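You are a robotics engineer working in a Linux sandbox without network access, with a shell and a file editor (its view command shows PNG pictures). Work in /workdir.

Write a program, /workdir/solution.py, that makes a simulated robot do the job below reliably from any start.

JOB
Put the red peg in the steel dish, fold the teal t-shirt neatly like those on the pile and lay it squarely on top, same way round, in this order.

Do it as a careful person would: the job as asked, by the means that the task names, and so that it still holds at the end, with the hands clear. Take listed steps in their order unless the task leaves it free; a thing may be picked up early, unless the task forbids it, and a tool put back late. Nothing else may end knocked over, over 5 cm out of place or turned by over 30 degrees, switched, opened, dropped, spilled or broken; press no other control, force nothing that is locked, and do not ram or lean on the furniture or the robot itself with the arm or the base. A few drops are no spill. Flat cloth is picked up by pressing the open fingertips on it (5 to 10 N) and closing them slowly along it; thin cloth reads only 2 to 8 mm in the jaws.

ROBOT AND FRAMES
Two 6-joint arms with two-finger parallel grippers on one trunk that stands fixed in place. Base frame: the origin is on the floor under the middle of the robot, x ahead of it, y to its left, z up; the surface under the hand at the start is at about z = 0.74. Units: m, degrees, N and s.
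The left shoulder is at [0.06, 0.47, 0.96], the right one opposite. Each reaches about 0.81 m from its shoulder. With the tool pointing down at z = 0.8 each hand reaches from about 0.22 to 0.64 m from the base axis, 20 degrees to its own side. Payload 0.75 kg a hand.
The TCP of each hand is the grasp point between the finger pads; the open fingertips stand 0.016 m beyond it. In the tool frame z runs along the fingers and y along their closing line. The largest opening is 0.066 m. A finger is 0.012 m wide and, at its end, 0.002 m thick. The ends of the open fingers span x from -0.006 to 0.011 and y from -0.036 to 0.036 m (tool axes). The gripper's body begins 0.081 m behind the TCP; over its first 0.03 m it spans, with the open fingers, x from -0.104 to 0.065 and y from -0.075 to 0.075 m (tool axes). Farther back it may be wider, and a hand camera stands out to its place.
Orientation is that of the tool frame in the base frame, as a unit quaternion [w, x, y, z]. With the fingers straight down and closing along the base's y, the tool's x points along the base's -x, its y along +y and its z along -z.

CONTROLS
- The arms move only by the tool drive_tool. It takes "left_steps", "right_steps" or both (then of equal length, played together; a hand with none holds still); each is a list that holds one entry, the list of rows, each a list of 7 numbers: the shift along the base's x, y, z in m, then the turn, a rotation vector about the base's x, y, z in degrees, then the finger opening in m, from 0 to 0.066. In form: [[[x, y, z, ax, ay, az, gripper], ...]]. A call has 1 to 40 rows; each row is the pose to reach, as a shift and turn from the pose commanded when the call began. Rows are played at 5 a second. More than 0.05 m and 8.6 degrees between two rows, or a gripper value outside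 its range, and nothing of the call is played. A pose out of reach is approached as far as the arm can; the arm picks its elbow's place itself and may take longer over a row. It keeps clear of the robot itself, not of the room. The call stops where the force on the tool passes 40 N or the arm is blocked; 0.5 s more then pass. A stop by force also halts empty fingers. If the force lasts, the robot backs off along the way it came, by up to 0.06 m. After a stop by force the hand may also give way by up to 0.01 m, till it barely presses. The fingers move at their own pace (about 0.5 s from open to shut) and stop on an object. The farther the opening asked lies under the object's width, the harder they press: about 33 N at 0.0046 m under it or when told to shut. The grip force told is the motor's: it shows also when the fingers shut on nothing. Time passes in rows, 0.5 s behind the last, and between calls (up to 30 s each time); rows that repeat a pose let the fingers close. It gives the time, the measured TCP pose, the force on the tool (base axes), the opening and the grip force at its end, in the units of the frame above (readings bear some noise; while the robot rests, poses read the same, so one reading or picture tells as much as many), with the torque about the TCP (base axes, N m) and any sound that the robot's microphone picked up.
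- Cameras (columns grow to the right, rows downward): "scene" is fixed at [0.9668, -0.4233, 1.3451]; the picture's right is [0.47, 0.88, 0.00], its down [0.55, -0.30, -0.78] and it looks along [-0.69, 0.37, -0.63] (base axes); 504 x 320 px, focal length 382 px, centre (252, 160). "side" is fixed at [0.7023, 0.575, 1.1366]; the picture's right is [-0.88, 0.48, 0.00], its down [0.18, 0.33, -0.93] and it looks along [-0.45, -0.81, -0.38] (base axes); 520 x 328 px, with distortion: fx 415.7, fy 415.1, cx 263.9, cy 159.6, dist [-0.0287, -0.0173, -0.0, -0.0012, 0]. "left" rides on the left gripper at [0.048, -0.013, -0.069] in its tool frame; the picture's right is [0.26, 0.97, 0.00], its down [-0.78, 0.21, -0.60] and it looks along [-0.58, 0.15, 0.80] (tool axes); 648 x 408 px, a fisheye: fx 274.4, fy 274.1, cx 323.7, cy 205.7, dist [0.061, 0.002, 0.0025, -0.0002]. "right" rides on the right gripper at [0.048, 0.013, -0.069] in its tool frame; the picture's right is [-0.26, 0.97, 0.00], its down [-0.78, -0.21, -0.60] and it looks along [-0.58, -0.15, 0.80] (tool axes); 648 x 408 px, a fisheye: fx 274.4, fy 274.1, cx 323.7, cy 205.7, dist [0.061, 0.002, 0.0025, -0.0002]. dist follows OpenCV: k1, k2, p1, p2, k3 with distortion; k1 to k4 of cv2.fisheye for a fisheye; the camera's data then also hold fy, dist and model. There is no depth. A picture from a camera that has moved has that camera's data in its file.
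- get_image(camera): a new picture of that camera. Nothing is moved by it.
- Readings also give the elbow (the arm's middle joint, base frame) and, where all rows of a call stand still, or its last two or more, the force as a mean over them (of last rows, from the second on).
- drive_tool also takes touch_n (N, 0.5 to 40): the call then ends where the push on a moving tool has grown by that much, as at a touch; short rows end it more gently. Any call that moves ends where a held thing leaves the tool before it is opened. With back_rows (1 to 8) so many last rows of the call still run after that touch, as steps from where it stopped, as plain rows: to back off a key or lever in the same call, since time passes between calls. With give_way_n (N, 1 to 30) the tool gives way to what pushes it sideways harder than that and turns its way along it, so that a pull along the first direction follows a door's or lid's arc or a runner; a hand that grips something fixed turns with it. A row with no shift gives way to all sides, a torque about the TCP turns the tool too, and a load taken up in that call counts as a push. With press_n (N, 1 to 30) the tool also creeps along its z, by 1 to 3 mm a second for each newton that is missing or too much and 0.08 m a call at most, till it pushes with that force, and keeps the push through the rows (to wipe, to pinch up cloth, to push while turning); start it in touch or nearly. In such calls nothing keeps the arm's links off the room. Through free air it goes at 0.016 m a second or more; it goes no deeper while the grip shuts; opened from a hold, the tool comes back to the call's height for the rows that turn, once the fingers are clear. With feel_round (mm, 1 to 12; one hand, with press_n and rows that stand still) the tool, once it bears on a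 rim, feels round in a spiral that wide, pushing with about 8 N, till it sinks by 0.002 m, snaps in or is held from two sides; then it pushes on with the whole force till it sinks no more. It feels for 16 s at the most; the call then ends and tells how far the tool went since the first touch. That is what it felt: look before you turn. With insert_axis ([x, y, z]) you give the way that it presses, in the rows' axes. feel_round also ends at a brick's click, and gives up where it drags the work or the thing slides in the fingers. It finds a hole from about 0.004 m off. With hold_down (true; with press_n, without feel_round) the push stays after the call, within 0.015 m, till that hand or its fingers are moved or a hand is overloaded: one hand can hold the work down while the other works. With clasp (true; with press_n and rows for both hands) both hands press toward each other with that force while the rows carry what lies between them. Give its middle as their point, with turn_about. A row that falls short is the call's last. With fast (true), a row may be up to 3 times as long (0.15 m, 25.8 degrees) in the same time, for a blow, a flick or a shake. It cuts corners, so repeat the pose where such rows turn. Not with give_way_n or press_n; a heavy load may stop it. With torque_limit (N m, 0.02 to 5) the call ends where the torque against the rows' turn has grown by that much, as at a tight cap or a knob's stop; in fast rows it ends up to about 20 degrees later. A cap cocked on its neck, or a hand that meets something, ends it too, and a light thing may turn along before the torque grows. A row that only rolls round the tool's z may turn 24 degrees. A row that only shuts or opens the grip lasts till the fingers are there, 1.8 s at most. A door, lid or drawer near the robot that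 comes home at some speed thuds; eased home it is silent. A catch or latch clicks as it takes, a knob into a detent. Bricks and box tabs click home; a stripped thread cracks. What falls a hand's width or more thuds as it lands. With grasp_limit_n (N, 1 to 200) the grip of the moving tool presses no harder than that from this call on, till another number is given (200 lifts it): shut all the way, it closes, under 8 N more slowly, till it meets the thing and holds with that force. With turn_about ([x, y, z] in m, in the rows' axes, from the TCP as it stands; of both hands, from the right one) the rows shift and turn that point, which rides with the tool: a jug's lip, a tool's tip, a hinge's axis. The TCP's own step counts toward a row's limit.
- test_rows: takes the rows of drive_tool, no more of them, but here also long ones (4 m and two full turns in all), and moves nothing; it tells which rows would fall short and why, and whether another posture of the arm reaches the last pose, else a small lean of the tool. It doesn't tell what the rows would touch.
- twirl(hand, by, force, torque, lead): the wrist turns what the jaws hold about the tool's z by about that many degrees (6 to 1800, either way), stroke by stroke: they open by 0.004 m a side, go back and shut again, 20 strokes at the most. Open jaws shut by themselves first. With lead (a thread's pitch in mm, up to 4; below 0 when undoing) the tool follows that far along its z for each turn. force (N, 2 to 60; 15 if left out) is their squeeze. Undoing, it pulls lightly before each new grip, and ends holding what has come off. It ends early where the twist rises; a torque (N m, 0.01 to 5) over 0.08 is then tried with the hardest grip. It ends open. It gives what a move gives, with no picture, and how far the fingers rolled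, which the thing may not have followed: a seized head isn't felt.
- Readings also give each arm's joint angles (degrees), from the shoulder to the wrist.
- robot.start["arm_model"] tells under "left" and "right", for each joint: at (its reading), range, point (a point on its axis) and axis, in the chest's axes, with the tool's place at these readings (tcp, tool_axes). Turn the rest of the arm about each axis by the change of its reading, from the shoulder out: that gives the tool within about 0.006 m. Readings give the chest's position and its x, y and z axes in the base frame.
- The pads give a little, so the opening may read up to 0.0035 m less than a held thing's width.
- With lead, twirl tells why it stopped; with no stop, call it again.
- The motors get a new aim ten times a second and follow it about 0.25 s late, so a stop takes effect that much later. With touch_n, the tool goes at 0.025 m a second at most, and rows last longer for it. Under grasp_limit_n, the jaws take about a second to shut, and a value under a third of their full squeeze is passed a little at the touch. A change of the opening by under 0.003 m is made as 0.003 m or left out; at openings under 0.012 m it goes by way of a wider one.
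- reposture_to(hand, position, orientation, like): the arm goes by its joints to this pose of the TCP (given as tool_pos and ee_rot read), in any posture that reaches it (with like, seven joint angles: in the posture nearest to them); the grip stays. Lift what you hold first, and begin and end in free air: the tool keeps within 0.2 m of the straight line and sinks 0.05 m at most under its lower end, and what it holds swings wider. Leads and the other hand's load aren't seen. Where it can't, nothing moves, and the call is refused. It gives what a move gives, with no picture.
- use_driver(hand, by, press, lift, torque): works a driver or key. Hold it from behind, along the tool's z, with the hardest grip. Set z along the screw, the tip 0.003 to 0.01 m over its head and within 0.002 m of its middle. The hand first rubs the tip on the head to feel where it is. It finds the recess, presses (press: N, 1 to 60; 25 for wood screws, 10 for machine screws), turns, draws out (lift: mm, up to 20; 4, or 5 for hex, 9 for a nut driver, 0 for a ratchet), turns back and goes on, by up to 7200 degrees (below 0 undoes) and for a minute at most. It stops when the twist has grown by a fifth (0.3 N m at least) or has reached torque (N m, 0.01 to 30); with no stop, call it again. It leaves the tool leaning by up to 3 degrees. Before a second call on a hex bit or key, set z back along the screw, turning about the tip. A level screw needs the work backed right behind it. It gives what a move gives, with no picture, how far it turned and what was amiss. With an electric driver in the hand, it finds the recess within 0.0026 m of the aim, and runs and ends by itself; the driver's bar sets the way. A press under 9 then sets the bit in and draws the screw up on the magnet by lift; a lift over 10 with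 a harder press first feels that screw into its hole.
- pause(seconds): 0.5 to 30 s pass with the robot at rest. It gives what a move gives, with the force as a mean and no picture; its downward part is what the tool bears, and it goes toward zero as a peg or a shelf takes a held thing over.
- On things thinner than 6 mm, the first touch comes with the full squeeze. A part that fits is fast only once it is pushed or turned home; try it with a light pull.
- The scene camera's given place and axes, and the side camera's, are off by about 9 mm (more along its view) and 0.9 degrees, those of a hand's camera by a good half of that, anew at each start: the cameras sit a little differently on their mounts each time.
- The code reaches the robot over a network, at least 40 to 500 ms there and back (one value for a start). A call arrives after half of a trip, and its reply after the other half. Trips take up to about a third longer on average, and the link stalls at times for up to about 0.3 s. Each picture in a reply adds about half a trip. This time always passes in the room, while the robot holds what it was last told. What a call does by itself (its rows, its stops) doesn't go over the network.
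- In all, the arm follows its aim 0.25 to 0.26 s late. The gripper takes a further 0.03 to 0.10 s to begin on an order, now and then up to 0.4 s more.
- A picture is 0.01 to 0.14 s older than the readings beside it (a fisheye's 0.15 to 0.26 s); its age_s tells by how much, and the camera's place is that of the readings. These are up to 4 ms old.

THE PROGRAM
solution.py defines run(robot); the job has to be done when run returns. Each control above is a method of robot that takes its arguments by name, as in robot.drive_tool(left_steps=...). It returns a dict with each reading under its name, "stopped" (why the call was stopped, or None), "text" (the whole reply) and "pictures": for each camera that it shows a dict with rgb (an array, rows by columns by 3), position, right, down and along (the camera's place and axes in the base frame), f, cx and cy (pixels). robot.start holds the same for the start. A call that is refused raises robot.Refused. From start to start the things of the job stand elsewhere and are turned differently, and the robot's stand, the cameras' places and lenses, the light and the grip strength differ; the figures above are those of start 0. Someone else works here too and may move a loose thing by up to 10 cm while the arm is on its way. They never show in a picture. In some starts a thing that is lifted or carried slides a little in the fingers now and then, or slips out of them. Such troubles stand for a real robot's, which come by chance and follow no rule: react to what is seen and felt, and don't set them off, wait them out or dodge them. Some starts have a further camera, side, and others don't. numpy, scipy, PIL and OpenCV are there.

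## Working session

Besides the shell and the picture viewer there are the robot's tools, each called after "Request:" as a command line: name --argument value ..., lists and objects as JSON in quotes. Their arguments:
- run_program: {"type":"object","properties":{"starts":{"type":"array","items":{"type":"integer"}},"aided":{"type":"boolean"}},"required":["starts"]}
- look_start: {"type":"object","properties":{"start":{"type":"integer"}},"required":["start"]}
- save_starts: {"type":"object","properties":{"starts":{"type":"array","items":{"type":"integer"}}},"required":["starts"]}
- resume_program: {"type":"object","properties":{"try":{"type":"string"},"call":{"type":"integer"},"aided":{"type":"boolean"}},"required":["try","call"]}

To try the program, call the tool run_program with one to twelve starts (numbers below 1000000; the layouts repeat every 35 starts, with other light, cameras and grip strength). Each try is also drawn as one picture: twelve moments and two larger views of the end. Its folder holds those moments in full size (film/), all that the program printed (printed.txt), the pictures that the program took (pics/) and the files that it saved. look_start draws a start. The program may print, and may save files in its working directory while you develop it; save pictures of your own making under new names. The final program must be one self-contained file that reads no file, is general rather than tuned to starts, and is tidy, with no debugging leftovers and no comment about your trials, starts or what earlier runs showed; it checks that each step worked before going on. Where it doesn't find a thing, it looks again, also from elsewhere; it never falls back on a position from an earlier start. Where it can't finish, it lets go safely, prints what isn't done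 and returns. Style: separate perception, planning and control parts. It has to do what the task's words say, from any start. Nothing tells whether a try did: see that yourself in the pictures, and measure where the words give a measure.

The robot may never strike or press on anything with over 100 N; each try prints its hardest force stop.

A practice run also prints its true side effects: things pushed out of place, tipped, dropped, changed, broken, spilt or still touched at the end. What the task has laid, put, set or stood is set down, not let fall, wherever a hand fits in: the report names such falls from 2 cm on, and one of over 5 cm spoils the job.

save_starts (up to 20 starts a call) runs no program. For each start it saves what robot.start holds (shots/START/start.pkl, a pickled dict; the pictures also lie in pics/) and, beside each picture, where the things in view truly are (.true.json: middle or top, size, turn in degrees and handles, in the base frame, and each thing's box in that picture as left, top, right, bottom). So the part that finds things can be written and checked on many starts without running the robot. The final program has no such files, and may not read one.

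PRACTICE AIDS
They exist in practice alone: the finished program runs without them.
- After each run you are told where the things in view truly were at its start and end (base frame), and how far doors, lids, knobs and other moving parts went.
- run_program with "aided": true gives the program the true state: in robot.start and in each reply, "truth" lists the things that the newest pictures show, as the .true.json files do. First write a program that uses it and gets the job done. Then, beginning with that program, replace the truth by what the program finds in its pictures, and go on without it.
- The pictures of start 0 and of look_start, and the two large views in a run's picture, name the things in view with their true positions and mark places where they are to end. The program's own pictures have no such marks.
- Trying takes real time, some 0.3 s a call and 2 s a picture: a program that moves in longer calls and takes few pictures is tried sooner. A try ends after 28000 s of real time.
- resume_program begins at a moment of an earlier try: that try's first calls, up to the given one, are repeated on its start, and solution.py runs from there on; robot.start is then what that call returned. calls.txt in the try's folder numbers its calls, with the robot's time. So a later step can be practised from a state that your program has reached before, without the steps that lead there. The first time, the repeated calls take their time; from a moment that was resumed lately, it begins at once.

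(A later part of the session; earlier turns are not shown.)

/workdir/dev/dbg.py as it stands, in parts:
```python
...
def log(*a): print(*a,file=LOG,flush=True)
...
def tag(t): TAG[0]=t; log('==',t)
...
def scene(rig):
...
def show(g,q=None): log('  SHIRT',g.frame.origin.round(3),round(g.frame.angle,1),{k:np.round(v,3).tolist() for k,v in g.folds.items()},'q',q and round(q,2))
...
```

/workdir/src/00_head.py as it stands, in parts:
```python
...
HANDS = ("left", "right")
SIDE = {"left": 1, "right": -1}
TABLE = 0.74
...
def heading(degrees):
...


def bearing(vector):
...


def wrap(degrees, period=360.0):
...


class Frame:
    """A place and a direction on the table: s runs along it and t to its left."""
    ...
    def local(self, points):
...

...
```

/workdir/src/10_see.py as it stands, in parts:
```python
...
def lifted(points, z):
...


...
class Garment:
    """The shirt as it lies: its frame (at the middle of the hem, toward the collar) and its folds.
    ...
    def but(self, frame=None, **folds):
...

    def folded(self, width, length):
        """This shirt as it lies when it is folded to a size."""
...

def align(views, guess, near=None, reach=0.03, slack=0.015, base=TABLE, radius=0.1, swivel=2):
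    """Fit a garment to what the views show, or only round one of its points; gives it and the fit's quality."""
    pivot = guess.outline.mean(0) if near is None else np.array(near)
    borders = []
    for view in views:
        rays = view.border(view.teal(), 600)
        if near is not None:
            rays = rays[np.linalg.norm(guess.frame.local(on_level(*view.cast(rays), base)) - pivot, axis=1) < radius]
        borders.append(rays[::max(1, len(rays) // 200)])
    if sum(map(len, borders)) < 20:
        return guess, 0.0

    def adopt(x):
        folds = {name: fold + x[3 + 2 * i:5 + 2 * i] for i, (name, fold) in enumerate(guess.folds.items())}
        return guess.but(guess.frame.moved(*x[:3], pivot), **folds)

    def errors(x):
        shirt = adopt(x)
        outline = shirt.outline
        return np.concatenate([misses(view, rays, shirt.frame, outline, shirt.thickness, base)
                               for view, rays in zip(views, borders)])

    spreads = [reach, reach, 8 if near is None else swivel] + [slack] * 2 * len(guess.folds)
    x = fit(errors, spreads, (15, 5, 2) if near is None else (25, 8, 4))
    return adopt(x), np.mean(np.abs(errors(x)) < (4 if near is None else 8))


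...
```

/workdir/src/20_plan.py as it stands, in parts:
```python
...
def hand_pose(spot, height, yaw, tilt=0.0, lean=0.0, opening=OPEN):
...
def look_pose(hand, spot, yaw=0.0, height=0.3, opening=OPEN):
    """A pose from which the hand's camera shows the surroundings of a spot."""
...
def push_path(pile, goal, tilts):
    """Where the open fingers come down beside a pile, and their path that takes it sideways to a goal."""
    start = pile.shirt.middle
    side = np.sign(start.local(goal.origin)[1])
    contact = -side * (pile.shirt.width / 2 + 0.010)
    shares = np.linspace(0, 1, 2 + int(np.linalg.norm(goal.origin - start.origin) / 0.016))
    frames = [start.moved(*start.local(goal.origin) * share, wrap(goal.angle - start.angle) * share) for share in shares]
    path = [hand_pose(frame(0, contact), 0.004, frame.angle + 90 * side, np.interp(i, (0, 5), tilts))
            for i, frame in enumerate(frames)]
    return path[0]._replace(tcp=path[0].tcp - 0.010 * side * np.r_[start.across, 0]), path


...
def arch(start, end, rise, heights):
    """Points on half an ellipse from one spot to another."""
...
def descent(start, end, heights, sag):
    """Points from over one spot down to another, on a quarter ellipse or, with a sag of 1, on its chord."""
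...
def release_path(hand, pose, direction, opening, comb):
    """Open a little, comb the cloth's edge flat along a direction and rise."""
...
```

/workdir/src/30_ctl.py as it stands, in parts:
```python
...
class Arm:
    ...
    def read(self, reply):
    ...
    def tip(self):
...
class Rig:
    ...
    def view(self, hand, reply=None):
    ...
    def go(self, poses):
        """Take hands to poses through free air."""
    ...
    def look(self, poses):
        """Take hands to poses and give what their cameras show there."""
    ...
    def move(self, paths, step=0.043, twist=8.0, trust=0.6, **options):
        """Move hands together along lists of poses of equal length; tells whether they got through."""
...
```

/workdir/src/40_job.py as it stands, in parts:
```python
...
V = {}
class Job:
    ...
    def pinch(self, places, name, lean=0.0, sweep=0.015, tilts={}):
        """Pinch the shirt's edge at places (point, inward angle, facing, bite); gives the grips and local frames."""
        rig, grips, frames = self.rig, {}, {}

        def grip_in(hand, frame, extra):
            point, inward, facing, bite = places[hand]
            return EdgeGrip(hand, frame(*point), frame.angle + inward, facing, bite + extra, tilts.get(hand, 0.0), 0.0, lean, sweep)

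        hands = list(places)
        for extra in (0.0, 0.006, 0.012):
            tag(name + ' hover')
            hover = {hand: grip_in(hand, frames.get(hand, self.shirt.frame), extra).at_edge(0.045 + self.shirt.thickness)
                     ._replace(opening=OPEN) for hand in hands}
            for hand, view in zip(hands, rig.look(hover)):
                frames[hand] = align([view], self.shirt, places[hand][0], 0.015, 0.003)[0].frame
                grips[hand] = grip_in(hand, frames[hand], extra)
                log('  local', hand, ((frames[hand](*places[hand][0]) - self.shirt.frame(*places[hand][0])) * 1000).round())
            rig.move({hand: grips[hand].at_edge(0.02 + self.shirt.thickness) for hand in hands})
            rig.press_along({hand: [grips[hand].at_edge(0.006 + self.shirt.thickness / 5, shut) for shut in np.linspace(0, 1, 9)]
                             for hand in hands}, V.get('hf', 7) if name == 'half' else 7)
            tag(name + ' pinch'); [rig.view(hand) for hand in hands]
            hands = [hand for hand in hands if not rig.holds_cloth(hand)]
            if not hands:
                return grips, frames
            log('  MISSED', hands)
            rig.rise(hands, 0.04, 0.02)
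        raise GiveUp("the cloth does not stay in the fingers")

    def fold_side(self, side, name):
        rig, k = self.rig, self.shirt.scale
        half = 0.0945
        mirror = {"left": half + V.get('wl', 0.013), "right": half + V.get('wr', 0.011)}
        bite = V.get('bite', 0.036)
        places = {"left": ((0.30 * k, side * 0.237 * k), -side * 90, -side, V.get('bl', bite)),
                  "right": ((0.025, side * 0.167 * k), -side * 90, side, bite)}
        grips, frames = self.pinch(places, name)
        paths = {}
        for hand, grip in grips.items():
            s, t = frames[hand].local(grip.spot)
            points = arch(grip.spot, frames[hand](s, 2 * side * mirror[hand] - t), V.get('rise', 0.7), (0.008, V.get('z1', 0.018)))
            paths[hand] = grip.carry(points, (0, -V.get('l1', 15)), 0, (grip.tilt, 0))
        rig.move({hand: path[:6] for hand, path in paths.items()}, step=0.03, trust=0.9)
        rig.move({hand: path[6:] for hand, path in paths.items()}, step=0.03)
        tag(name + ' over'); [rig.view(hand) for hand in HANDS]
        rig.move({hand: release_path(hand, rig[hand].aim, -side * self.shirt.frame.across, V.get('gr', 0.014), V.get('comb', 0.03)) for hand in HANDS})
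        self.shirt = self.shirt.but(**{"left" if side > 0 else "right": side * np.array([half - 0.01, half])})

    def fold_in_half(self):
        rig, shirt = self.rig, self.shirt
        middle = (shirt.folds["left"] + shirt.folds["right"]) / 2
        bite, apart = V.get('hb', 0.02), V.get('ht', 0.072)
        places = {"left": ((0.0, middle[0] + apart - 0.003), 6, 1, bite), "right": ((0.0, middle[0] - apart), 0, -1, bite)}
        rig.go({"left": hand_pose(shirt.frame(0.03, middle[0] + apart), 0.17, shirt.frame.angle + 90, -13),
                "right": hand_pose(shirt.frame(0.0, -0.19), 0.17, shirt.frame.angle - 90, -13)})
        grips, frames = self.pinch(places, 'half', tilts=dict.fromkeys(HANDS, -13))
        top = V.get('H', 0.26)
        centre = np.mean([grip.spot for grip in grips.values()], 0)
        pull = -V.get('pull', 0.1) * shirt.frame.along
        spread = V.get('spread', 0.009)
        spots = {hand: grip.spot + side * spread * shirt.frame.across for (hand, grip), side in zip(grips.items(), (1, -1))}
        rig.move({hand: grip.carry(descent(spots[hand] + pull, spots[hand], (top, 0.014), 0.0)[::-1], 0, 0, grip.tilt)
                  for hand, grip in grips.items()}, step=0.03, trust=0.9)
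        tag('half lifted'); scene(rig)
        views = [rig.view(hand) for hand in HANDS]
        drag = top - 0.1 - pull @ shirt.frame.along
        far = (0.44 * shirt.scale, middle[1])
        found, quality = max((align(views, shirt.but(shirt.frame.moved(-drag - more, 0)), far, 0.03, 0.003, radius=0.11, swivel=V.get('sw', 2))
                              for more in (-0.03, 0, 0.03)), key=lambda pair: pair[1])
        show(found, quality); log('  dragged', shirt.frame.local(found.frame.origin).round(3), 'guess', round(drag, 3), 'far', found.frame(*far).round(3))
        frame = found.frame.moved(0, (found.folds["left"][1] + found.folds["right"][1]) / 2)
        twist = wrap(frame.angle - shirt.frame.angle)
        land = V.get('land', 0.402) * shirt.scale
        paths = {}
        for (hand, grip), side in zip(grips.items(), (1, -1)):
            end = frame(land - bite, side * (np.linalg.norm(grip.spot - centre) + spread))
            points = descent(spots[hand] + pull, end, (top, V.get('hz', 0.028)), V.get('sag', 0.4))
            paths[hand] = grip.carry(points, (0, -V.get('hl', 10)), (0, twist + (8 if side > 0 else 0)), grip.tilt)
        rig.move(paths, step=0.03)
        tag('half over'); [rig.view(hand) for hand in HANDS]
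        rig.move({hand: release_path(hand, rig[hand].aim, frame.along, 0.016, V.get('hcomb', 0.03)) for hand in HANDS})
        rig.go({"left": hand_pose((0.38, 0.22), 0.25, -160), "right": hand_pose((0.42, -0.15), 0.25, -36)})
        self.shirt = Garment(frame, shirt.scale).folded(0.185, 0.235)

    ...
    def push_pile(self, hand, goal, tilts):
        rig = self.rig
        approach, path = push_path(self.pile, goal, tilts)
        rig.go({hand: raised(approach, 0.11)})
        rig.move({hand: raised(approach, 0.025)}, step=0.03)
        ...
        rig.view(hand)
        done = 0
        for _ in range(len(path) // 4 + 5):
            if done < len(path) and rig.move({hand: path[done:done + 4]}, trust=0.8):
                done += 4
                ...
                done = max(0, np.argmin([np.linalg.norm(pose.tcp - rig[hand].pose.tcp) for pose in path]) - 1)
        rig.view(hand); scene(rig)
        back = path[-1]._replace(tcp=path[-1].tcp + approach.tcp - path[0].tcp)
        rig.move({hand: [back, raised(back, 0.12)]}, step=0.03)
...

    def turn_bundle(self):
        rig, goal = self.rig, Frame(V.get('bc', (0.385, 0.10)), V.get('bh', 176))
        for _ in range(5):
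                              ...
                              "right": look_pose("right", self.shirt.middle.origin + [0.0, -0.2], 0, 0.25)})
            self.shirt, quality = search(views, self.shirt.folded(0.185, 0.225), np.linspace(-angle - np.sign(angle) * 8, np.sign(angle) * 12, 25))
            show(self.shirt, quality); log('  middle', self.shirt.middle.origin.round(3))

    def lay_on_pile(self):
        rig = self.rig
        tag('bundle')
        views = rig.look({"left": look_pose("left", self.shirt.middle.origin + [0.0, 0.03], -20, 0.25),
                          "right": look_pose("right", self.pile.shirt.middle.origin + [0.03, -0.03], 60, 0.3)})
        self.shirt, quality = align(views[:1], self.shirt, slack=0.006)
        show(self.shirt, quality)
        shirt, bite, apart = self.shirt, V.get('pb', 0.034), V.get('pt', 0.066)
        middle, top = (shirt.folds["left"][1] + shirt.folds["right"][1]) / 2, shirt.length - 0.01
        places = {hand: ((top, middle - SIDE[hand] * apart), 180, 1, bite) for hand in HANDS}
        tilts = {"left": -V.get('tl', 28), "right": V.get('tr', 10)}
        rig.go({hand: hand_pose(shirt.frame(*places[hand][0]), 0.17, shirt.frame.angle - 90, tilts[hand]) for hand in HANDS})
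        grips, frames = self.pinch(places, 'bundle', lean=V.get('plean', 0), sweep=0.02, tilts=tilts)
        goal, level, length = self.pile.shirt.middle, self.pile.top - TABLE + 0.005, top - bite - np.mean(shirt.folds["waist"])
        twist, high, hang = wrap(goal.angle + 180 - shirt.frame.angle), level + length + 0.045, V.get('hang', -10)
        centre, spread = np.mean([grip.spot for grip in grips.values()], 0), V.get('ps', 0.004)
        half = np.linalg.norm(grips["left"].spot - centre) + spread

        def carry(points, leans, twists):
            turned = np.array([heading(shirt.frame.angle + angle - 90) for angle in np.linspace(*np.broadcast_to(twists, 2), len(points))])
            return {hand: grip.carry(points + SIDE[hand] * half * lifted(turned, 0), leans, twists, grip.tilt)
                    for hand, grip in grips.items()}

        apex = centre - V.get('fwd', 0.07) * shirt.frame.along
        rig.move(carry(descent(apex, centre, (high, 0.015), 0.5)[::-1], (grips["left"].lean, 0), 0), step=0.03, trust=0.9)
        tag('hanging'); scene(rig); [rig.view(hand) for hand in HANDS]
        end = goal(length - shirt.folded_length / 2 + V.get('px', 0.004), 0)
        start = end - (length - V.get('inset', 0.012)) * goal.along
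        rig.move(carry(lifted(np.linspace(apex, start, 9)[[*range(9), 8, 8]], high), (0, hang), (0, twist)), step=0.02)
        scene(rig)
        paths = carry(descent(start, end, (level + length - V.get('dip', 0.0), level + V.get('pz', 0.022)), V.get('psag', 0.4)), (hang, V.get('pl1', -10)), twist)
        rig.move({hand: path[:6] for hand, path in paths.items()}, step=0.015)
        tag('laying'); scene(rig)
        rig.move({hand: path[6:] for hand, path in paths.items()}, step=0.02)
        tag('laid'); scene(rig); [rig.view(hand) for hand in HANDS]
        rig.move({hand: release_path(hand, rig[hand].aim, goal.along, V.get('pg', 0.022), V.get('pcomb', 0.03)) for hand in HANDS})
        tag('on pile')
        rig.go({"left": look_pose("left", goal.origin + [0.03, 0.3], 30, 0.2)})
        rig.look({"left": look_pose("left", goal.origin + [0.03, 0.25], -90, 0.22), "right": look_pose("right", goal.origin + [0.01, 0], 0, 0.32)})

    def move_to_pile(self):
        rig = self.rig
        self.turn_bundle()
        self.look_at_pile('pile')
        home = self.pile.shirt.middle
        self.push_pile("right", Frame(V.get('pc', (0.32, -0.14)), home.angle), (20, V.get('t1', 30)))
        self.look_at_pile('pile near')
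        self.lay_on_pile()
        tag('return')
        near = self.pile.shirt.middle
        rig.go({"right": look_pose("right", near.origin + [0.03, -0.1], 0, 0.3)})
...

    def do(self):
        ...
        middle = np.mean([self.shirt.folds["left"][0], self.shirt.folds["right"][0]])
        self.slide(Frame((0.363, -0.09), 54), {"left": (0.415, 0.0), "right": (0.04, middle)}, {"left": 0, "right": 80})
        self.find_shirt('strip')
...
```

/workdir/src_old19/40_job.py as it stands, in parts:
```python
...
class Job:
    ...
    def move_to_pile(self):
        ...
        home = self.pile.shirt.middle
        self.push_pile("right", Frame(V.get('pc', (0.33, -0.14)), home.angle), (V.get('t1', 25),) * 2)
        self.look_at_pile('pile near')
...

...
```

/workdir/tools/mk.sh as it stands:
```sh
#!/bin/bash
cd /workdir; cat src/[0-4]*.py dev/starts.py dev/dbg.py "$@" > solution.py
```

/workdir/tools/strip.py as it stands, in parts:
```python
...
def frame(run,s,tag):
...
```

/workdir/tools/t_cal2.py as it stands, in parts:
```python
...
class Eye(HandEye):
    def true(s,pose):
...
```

View /workdir/viz/m1.png

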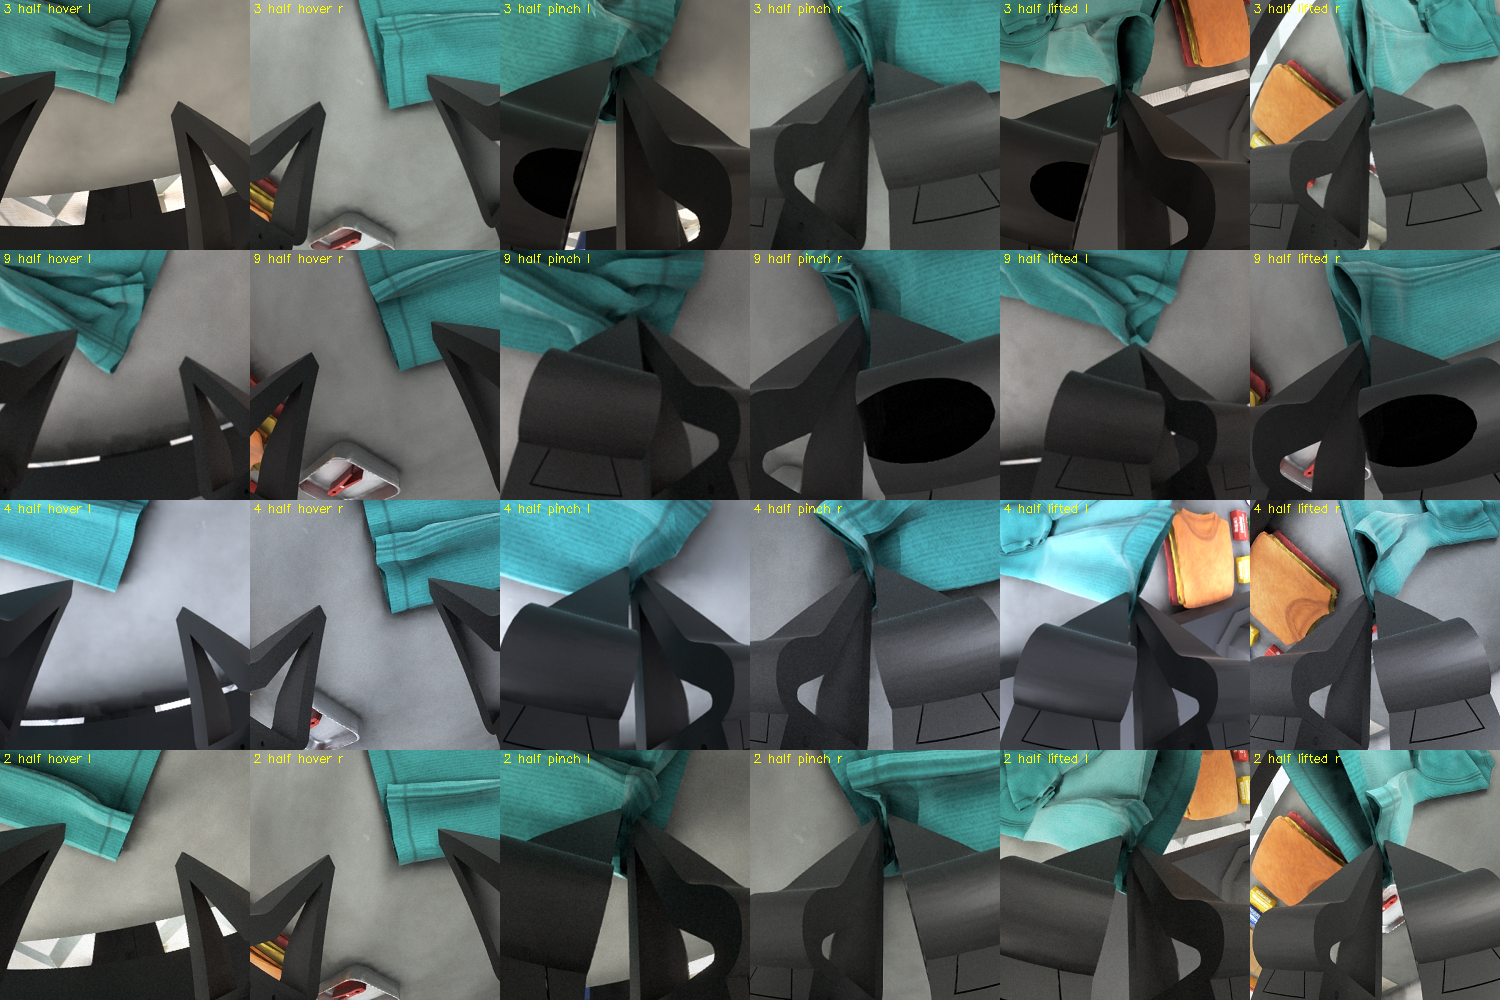

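```bash
cd /workdir; python3 tools/strip.py 020 0,1,2,3,4,5,6,7,8,9,10,11 12 0.5 -0.03,0.48,0.125,0.752 near far strip; python3 - <<'E'
import cv2,numpy as np
a=cv2.imread('viz/m1.png'); h,w=a.shape[:2]; H,W=h//3,w//12
T=[a[(i//12)*H:(i//12+1)*H,(i%12)*W:(i%12+1)*W] for i in range(36)]
cv2.imwrite('viz/m1.png',np.vstack([np.hstack(T[k::3]) for k in range(3)]))
E
```

```text
(no output)
```

View /workdir/viz/m1.png

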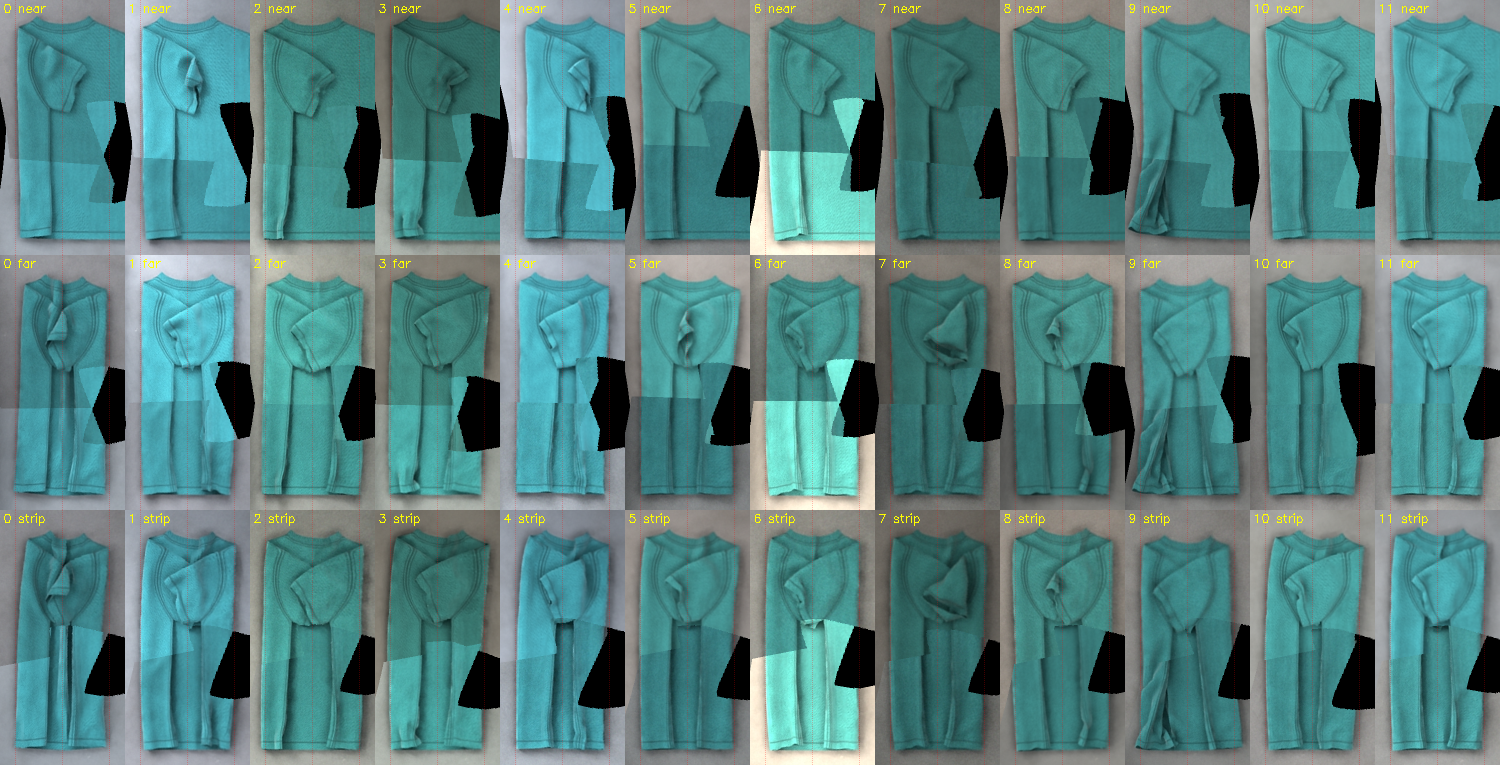

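```bash
cd /workdir; for s in 0 8 4; do echo "## $s"; sed -n '/== pile$/,/== pile near/p' runs/020_start$s/log.txt | grep -v truth | cut -c1-130; done; echo; sed -n '/== return/,/== end$/p' runs/020_start3/log.txt | grep -v truth | cut -c1-130; cat tools/stubs.py; python3 - <<'E'
import json,glob
for t in json.load(open(glob.glob('/workdir/shots/0/pics/*scene.true.json')[0]))['things']:
    if 'shirt' in t['name']: print(t)
E
```

```text
## 0
== pile
t=244.5 right tip [ 0.36  -0.436  1.059] err [-2. -0. -2.] dR [0.6 0.7 0.4] F [12.3  2.   1.6] w 0.066
  pile found True
  THINGS peg ([0.554, -0.353], 88) dish ([0.562, -0.348], 88) pile (([0.345, -0.434], 5), array([0.179, 0.221, 0.797]))
t=249.5 right tip [ 0.347 -0.536  0.854] err [-6.  6. -2.] dR [2.4 2.7 0.4] F [-9.9  5.5  2.2] w 0.066
t=251.1 right tip [ 0.351 -0.542  0.773] err [-3.  1.  2.] dR [0.5 0.8 0. ] F [ 4.5 -1.8  5.8] w 0.066
t=252.7 right tip [ 0.352 -0.543  0.746] err [-2. -0. -0.] dR [ 0.1  0.2 -0.3] F [ 5.7 -2.9  5.3] w 0.066
t=255.2 right tip [ 0.347 -0.485  0.745] err [-2.  2. -1.] dR [0.4 0.6 0.1] F [ 8.5 -3.8 -3.7] w 0.066
t=256.9 right tip [ 0.345 -0.428  0.746] err [ 1. -3. -1.] dR [-0.8  0.1 -1. ] F [12.2 -3.8 -8. ] w 0.066
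t=258.8 right tip [ 0.343 -0.365  0.75 ] err [ 4. -1.  4.] dR [-0.5 -0.8 -0.2] F [12.8 -1.6 -5.9] w 0.066
t=260.5 right tip [ 0.338 -0.302  0.753] err [ 4. -0.  7.] dR [-0.  -1.1  0.1] F [-9.3 -3.8  6.6] w 0.066
t=262.0 right tip [ 0.341 -0.287  0.751] err [0. 0. 0.] dR [0. 0. 0.] F [ 1.8  2.6 -3.1] w 0.066
  !! False stopped in row 3 (right hand): the force on the tool passed its limit at 40 N (the readings are from after the stop); t
t=263.9 right tip [ 0.328 -0.259  0.75 ] err [-1. -5.  4.] dR [ 0.1  0.2 -0. ] F [-7.8 -5.   7.2] w 0.066
t=265.1 right tip [ 0.329 -0.241  0.75 ] err [ 1. -1.  4.] dR [-0.1 -0.5 -0.2] F [-8.5 -9.9 13.6] w 0.066
t=268.4 right tip [ 0.324 -0.25   0.865] err [-5. -0. -1.] dR [-0.1  0.1  1.2] F [ -3.   -0.3 -10.2] w 0.066
== pile near
## 8
== pile
t=184.2 right tip [ 0.362 -0.418  1.059] err [-3. -1. -1.] dR [0.8 0.5 0.2] F [12.1  3.5  3.6] w 0.0657
  pile found True
  THINGS peg ([0.559, -0.35], -88) dish ([0.56, -0.34], 88) pile (([0.351, -0.416], -3), array([0.18 , 0.224, 0.803]))
t=187.8 right tip [ 0.341 -0.52   0.852] err [-3.  5. -3.] dR [2.6 2.1 0.1] F [ 2.  -0.1  5.9] w 0.0657
t=188.9 right tip [ 0.341 -0.525  0.771] err [-4.  1.  0.] dR [ 0.7  0.7 -0.3] F [ 3.4 -3.5  5. ] w 0.0657
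t=190.1 right tip [ 0.341 -0.525  0.747] err [-3.  0.  1.] dR [ 0.3  0.7 -0.2] F [-5.   0.1 15.1] w 0.0651
t=191.6 right tip [ 0.338 -0.468  0.747] err [-1.  1.  1.] dR [0.1 0.4 0.4] F [ 3.4 -2.3  3.3] w 0.0657
t=193.1 right tip [ 0.337 -0.434  0.748] err [0. 0. 0.] dR [0. 0. 0.] F [-7.8  2.1  3.5] w 0.0657
  !! False stopped in row 4 (right hand): the force on the tool passed its limit at 40 N (the readings are from after the stop); t
t=194.5 right tip [ 0.34  -0.437  0.747] err [0. 0. 0.] dR [0. 0. 0.] F [-7.9  3.7  0.6] w 0.0657
  !! False stopped in row 4 (right hand): the force on the tool passed its limit at 40 N (the readings are from after the stop); t
t=195.9 right tip [ 0.337 -0.413  0.747] err [ 4. -4.  1.] dR [-0.2 -0.1  0.1] F [ 9.9 -3.8 -7.7] w 0.0657
t=197.3 right tip [ 0.329 -0.35   0.747] err [ 3. -3.  1.] dR [-0.1 -0.2 -0.4] F [ 8.6 -0.9 -3. ] w 0.0657
t=198.7 right tip [ 0.327 -0.284  0.751] err [7. 2. 4.] dR [ 0.2 -0.9 -0.3] F [-7.4 -4.5  5.5] w 0.0657
t=199.9 right tip [ 0.32  -0.267  0.747] err [0. 0. 0.] dR [0. 0. 0.] F [-5.5 -0.7  1. ] w 0.066
  !! False stopped in row 3 (right hand): the force on the tool passed its limit at 49 N (the readings are from after the stop); t
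t=201.3 right tip [ 0.313 -0.242  0.75 ] err [-1. -2.  3.] dR [ 0.3 -0.   0.2] F [-7.9 -6.1  6.7] w 0.0657
t=203.0 right tip [ 0.316 -0.249  0.868] err [2. 1. 2.] dR [ 0.3 -0.3  1.1] F [-2.4 -0.3 -9. ] w 0.0657
== pile near
## 4
== pile
t=193.5 right tip [ 0.301 -0.406  1.056] err [ 0. -1. -5.] dR [0.4 0.3 0.7] F [11.8  4.8  4.4] w 0.066
  pile found True
  THINGS peg ([0.496, -0.356], 92) dish ([0.505, -0.346], 88) pile (([0.285, -0.402], 0), array([0.181, 0.229, 0.792]))
t=197.3 right tip [ 0.276 -0.507  0.854] err [-8.  5. -2.] dR [2.  2.3 0.3] F [1.2 0.  7.2] w 0.066
t=198.5 right tip [ 0.281 -0.51   0.771] err [-3.  2.  1.] dR [ 0.6  1.1 -0.3] F [ 3.7 -1.7  5.7] w 0.066
t=199.8 right tip [ 0.282 -0.512  0.746] err [-2.  1.  0.] dR [0.3 0.2 0.2] F [ 4.6 -1.8  6.6] w 0.066
t=201.5 right tip [ 0.287 -0.454  0.748] err [-3.  3.  2.] dR [0.1 0.7 0.5] F [ 3.  -2.2  3.8] w 0.066
t=202.9 right tip [ 0.298 -0.4    0.745] err [-0. -5. -2.] dR [-0.6  0.3 -0.9] F [ 2.8 -1.7  5.8] w 0.066
t=204.3 right tip [ 0.316 -0.334  0.748] err [ 8. -0.  1.] dR [-0.7 -0.8 -0.1] F [-7.8 -3.6  6.7] w 0.066
t=205.8 right tip [ 0.317 -0.274  0.747] err [ 1. -3.  1.] dR [-0.2 -0.5 -0.3] F [-8.  -4.7  7. ] w 0.066
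t=206.8 right tip [ 0.319 -0.24   0.746] err [-0.  1.  0.] dR [-0.3  0.  -0. ] F [-9.1 -6.1  6.7] w 0.066
t=208.8 right tip [ 0.317 -0.25   0.869] err [-2.  0.  2.] dR [ 0.2 -0.3  1.1] F [-2.1  0.2 -9.7] w 0.066
== pile near

== return
t=275.8 right tip [ 0.352 -0.247  1.038] err [ 1. -1. -3.] dR [-0.4 -0.   0.4] F [12.9  9.2  4.2] w 0.0659
t=278.1 left tip [ 0.321 -0.031  0.857] err [-3.  6.  0.] dR [ 1.6  1.3 -0.3] F [ 3.4 -2.9  5.5] w 0.0659
t=279.3 left tip [ 0.32  -0.035  0.773] err [-4.  2.  1.] dR [ 0.3  0.9 -0.3] F [ 3.3 -2.9  3.9] w 0.0659
t=280.6 left tip [ 0.323 -0.035  0.752] err [-1.  2.  5.] dR [-0.2 -0.   0.1] F [-9.  19.3 17.3] w 0.0659
t=282.1 left tip [ 0.331 -0.052  0.752] err [0. 0. 0.] dR [0. 0. 0.] F [  9.7 -13.9  -3.9] w 0.0655
  !! False stopped in row 3 (left hand): the force on the tool passed its limit at 40 N (the readings are from after the stop); th
t=283.6 left tip [ 0.329 -0.087  0.753] err [2. 5. 6.] dR [ 0.3 -1.   0.3] F [-9.9 15.9  6.4] w 0.0659
t=284.4 left tip [ 0.329 -0.105  0.752] err [2. 1. 5.] dR [-0.5 -0.2  0. ] F [-8.5 15.7  8.8] w 0.0655
t=286.6 left tip [ 0.331 -0.097  0.859] err [ 4. -1. -8.] dR [0.8 0.1 0.5] F [-1.7 -0.2 -8.4] w 0.0659
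t=290.1 left tip [0.338 0.296 1.041] err [ 3. -4. -0.] dR [ 1.2 -1.3 -0.4] F [ 1.6 -2.4 -8.6] w 0.0659
t=293.6 right tip [ 0.326 -0.096  0.852] err [-0.  1. -4.] dR [-1.6 -0.4  0. ] F [-10.3 -21.   -0.2] w 0.0659
t=294.8 right tip [ 0.322 -0.099  0.767] err [-4. -2. -5.] dR [-1.   0.1  0.4] F [2.2 5.8 4.9] w 0.0659
t=296.1 right tip [ 0.324 -0.099  0.744] err [-2. -3. -3.] dR [-0.4  0.3  0.5] F [-1.4 -1.5  4.7] w 0.0659
t=297.8 right tip [ 0.332 -0.153  0.745] err [ 2. -0. -2.] dR [ 0.7 -0.2 -0. ] F [10.  17.2 -7.6] w 0.0659
t=299.3 right tip [ 0.333 -0.214  0.747] err [-1.  0.  0.] dR [0.2 0.2 0.2] F [ 9.3 14.  -9.3] w 0.0659
t=300.7 right tip [ 0.339 -0.276  0.748] err [0. 1. 1.] dR [0.3 0.  0.1] F [ 7.7 11.4 -6.9] w 0.0659
t=302.0 right tip [ 0.341 -0.322  0.747] err [-0.  1.  0.] dR [0.2 0.4 0.2] F [ 8.5 11.  -8.6] w 0.0659
t=304.2 right tip [ 0.34  -0.308  0.868] err [0. 5. 1.] dR [ 0.3  0.4 -0.5] F [-1.8 -2.  -7.3] w 0.0659
== end
def _F(n,off=0): t=f.T[n]; return S.Frame(t['centre'],t['yaw']+off)
S.find_peg=lambda *a,**k:_F('red peg'); S.find_dish=lambda *a,**k:_F('steel dish')
S.find_pile=lambda *a,**k:S.Pile(S.Garment(_F('folded orange t-shirt',90).moved(-0.3375,0),1.0).folded(0.189,0.229),0.80)
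S.align=lambda v,g,*a,**k:(g,1.0)
S.find_dish.score=1
_n=[0]
def _al(v,g,*a,**k): _n[0]+=1; return g,1.0+1e-4*_n[0]
S.align=_al
_fp=S.find_pile
S.find_pile=lambda v,s,known=None:known or _fp()
{'name': 'teal t-shirt', 'centre': [0.492, 0.151, 0.742], 'corners': [[0.312, -0.07, 0.742], [0.668, -0.062, 0.743], [0.537, 0.425, 0.743], [0.225, 0.252, 0.742]], 'top_z': 0.748, 'own_corners': [[0.312, -0.07, 0.742], [0.225, 0.252, 0.742], [0.537, 0.425, 0.743], [0.668, -0.062, 0.743]], 'lies_open': 1.0, 'neck': [0.688, 0.204, 0.742], 'box': [248, 102, 467, 255]}
{'name': 'folded orange t-shirt', 'centre': [0.345, -0.433, 0.792], 'size': [0.189, 0.229, 0.021], 'yaw': -87.0, 'tilt': 0, 'foot_top_z': [0.782, 0.802], 'box': [40, 154, 153, 250]}
{'name': 'folded yellow t-shirt', 'centre': [0.358, -0.431, 0.771], 'size': [0.189, 0.229, 0.021], 'yaw': -86.0, 'tilt': 0, 'foot_top_z': [0.758, 0.783], 'box': [59, 206, 156, 260]}
{'name': 'folded red t-shirt', 'centre': [0.351, -0.428, 0.75], 'size': [0.189, 0.229, 0.021], 'yaw': -89.0, 'tilt': 0, 'foot_top_z': [0.738, 0.762], 'box': [64, 214, 158, 262]}
```

```bash
cd /workdir; cp -r src src_old20; python3 - <<'E'
import re
p='src/40_job.py'; s=open(p).read()
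a=s.index("    def fold_side"); b=s.index("    def fold_in_half")
s=s[:a]+'''    def fold_side(self, side, name):
        rig, k = self.rig, self.shirt.scale
        halves = np.array([V.get('hw', 0.07), V.get('sw', 0.092)])
        crease = Frame((0, side * (halves[0] + 0.013)), side * bearing([self.shirt.length, halves[1] - halves[0]]))
        bite = V.get('bite', 0.036)
        places = {"left": ((0.30 * k, side * 0.237 * k), -side * 90, -side, V.get('bl', bite)),
                  "right": ((0.025, side * 0.167 * k), -side * 90, side, bite)}
        grips, frames = self.pinch(places, name)
        paths = {}
        for hand, grip in grips.items():
            end = frames[hand](*crease(*crease.local(frames[hand].local(grip.spot)) * [1, -1]))
            points = arch(grip.spot, end, V.get('rise', 0.7), (0.008, V.get('z1', 0.018)))
            paths[hand] = grip.carry(points, (0, -V.get('l1', 15)), (0, 2 * crease.angle), (grip.tilt, 0))
        rig.move({hand: path[:6] for hand, path in paths.items()}, step=0.03, trust=0.9)
        rig.move({hand: path[6:] for hand, path in paths.items()}, step=0.03)
        rig.move({hand: release_path(hand, rig[hand].aim, -side * self.shirt.frame.across, V.get('gr', 0.014), V.get('comb', 0.03)) for hand in HANDS})
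        self.shirt = self.shirt.but(**{"left" if side > 0 else "right": side * halves})

'''+s[b:]
s=s.replace('''        bite, apart = V.get('hb', 0.02), V.get('ht', 0.072)
        places = {"left": ((0.0, middle[0] + apart - 0.003), 6, 1, bite), "right": ((0.0, middle[0] - apart), 0, -1, bite)}
        rig.go({"left": hand_pose(shirt.frame(0.03, middle[0] + apart), 0.17, shirt.frame.angle + 90, -13),
                "right": hand_pose(shirt.frame(0.0, -0.19), 0.17, shirt.frame.angle - 90, -13)})
        grips, frames = self.pinch(places, 'half', tilts=dict.fromkeys(HANDS, -13))''',
'''        bite, apart = V.get('hb', 0.023), (shirt.folds["left"][0] - shirt.folds["right"][0]) / 2 - 0.02
        places = {"left": ((0.0, middle[0] + apart + 0.005), 6, 1, bite), "right": ((0.0, middle[0] - apart), 0, -1, bite)}
        splay = np.interp(apart, (0.04, 0.072), (28, 13))
        rig.go({"left": hand_pose(shirt.frame(0.03, middle[0] + apart), 0.17, shirt.frame.angle + 90, -splay),
                "right": hand_pose(shirt.frame(0.0, -0.19), 0.17, shirt.frame.angle - 90, -splay)})
        grips, frames = self.pinch(places, 'half', lean=V.get('hlean', 5), tilts=dict.fromkeys(HANDS, -splay))''')
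s=s.replace("(top, 0.014), 0.0)[::-1], 0, 0, grip.tilt)","(top, 0.014), 0.0)[::-1], (grip.lean, 0), 0, grip.tilt)")
s=s.replace("swivel=V.get('sw', 2))","swivel=2)")
s=s.replace("self.shirt = Garment(frame, shirt.scale).folded(0.185, 0.235)","self.shirt = Garment(frame, shirt.scale).folded(0.175, 0.235)")
s=s.replace("self.shirt.folded(0.185, 0.225)","self.shirt.folded(0.175, 0.225)")
s=s.replace("Frame(V.get('bc', (0.385, 0.10)), V.get('bh', 176))","Frame(V.get('bc', (0.325, 0.10)), V.get('bh', 150))")
s=s.replace("V.get('pc', (0.32, -0.14))","V.get('pc', (0.33, -0.14))")
s=s.replace("        tag('half over'); [rig.view(hand) for hand in HANDS]\n","")
a=s.index("    def lay_on_pile"); b=s.index("    def move_to_pile")
s=s[:a]+'''    def lay_on_pile(self):
        rig = self.rig
        tag('bundle')
        views = rig.look({"left": look_pose("left", self.shirt.middle.origin + [0.02, 0.05], -60, 0.25),
                          "right": look_pose("right", self.pile.shirt.middle.origin + [0.03, -0.03], 60, 0.3)})
        self.shirt, quality = align(views[:1], self.shirt, slack=0.006)
        show(self.shirt, quality)
        shirt, bite, apart = self.shirt, V.get('pb', 0.044), V.get('pt', 0.055)
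        middle = np.interp(np.mean(shirt.folds["waist"]) + 0.05, (0, shirt.length), (shirt.folds["left"] + shirt.folds["right"]) / 2)
        edge = lambda t: (np.interp(t, (-0.1, 0.1), shirt.folds["waist"]), t)
        places = {"left": (edge(middle - apart - 0.004), 0, -1, bite), "right": (edge(middle + apart + 0.004), 0, -1, bite)}
        tilts = {"left": -np.interp(apart, (0.04, 0.062), (34, 28)), "right": np.interp(apart, (0.04, 0.062), (26, 15))}
        rig.go({hand: hand_pose(shirt.frame(*places[hand][0]), 0.17, shirt.frame.angle + 90 * places[hand][2], tilts[hand]) for hand in HANDS})
        grips, frames = self.pinch(places, 'bundle', lean=V.get('plean', 0), sweep=0.02, tilts=tilts)
        goal, level, length = self.pile.shirt.middle, self.pile.top - TABLE + 0.005, shirt.folded_length - bite
        tips = {hand: rig[hand].tip[:2] for hand in HANDS}
        twist, high, hang = wrap(goal.angle + 180 - shirt.frame.angle), level + length + 0.055, V.get('hang', -10)
        centre = np.mean(list(tips.values()), 0)
        half = np.linalg.norm(tips["left"] - centre) + V.get('ps', 0.005)
        aside = shirt.frame.local(centre)[1] - middle
        log('  grips', [shirt.frame.local(tip).round(3) for tip in tips.values()], 'aside', round(aside, 3), 'length', round(length, 3))

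        def carry(points, leans, twists):
            turned = [heading(shirt.frame.angle + angle - 90) for angle in np.linspace(*np.broadcast_to(twists, 2), len(points))]
            return {hand: grip.carry(points + SIDE[hand] * half * lifted(np.array(turned), 0), leans, twists, grip.tilt)
                    for hand, grip in grips.items()}

        apex = centre + V.get('fwd', 0.05) * shirt.frame.along
        rig.move(carry(descent(apex, centre, (high, 0.015), 0.7)[::-1], (grips["left"].lean, hang / 2), 0), step=0.03, trust=0.9)
        tag('hanging'); scene(rig); [rig.view(hand) for hand in HANDS]
        end = goal(bite - shirt.folded_length / 2 - V.get('px', -0.003), -aside / 2)
        start = end + (length + V.get('drag', 0.0)) * goal.along
        rig.move(carry(lifted(np.linspace(apex, start, 9)[[*range(9), 8, 8, 8]], high), (hang / 2, hang), (0, twist)), step=0.02)
        tag('over'); scene(rig); [rig.view(hand) for hand in HANDS]
        paths = carry(descent(start, end, (level + length - V.get('dip', -0.01), level + V.get('pz', 0.024)), V.get('psag', 0.3)), (hang, V.get('pl1', 0)), twist)
        rig.move({hand: path[:6] for hand, path in paths.items()}, step=0.02)
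        tag('laying'); scene(rig)
        rig.move({hand: path[6:] for hand, path in paths.items()}, step=0.02)
        rig.move({hand: release_path(hand, rig[hand].aim, -goal.along, V.get('pg', 0.024), V.get('pcomb', 0.02)) for hand in HANDS})
        tag('on pile')
        rig.go({"left": look_pose("left", goal.origin + [0.03, 0.3], 30, 0.2)})
        rig.look({"right": look_pose("right", goal.origin + [0.01, 0], 0, 0.32)})
        tag('sides')
        rig.look({"left": hand_pose(goal.origin + [0.04, 0.24], 0.12, 90, -15), "right": hand_pose(goal.origin + [0.04, -0.24], 0.12, -90, -15)}); scene(rig)
        for t in rig.shown.get('truth', []):
            if 'shirt' in t['name']: log('  END', t)

'''+s[b:]
s=s.replace("        tag('return')\n","        if not V.get('ret'): return\n        tag('return')\n")
s=s.replace("        self.turn_bundle()\n","        self.turn_bundle()\n        rig.go({\"left\": look_pose(\"left\", self.shirt.middle.origin + [0.02, 0.12], -60, 0.25)})\n")
s=s.replace("        rig.view(hand)\n        done = 0","        done = 0").replace("        rig.view(hand); scene(rig)\n        back","        back")
s=s.replace("(20, V.get('t1', 30))","(20, V.get('t1', 25))").replace("path[done:done + 4]}, trust=0.8)","path[done:done + 4]}, trust=0.5)")
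open(p,'w').write(s)
p='src/20_plan.py'; s=open(p).read()
s=s.replace("hand_pose(frame(0, contact), 0.004,","hand_pose(frame(0, contact), 0.008,")
open(p,'w').write(s)
E
cat > dev/var.py <<'E'
VAR={0:dict(hw=0.07),1:dict(hw=0.07,pt=0.042),2:dict(hw=0.07,drag=0.03,dip=0.035),3:dict(hw=0.06),
4:dict(hw=0.06,pt=0.042),5:dict(hw=0.06,drag=0.03,dip=0.035),6:dict(hw=0.08),7:dict(hw=0.08,pt=0.042),
8:dict(hw=0.08,drag=0.03,dip=0.035,pt=0.042),9:dict(hw=0.07,sw=0.085,pb=0.052),10:dict(hw=0.07,pt=0.066),11:dict(hw=0.07,sw=0.085,hang=0,psag=0.6)}
E
tools/mk.sh dev/var.py; python3 tools/dry.py 0,1,2,3,4,5,7,9,10
```

```text
start 0 clock 229
   == half hover 8   PLATE left [ 0.301 -0.034  0.765]
start 1 clock 227
   == half hover 8   PLATE left [ 0.301 -0.034  0.765]
start 2 clock 229
   == half hover 8   PLATE left [ 0.301 -0.034  0.765]
start 3 clock 229
   == half hover 7   PLATE left [ 0.304 -0.044  0.764]
start 4 clock 229
   == half hover 7   PLATE left [ 0.304 -0.044  0.764]
start 5 clock 226
   == half hover 7   PLATE left [ 0.304 -0.044  0.764]
start 7 clock 226
   == half hover 9   PLATE left [ 0.296 -0.03   0.765]
start 9 clock 226
   == half hover 8   PLATE left [ 0.301 -0.034  0.765]
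start 10 clock 227
   == half hover 8   PLATE left [ 0.301 -0.034  0.765]
```

```bash
cd /workdir; sed -i 's/self.slide(Frame((0.363, -0.09), 54)/self.slide(Frame((0.377, -0.095), 54)/' src/40_job.py; tools/mk.sh dev/var.py; python3 tools/dry.py 0,3,6,7,11
```

```text
start 0 clock 229
start 3 clock 229
   == strip 3   UNREACHABLE right [ 0.54  -0.213  0.924] 0.001 [ 20.  65.  11.  26. 117.  65.]
start 6 clock 228
start 7 clock 227
start 11 clock 230
```

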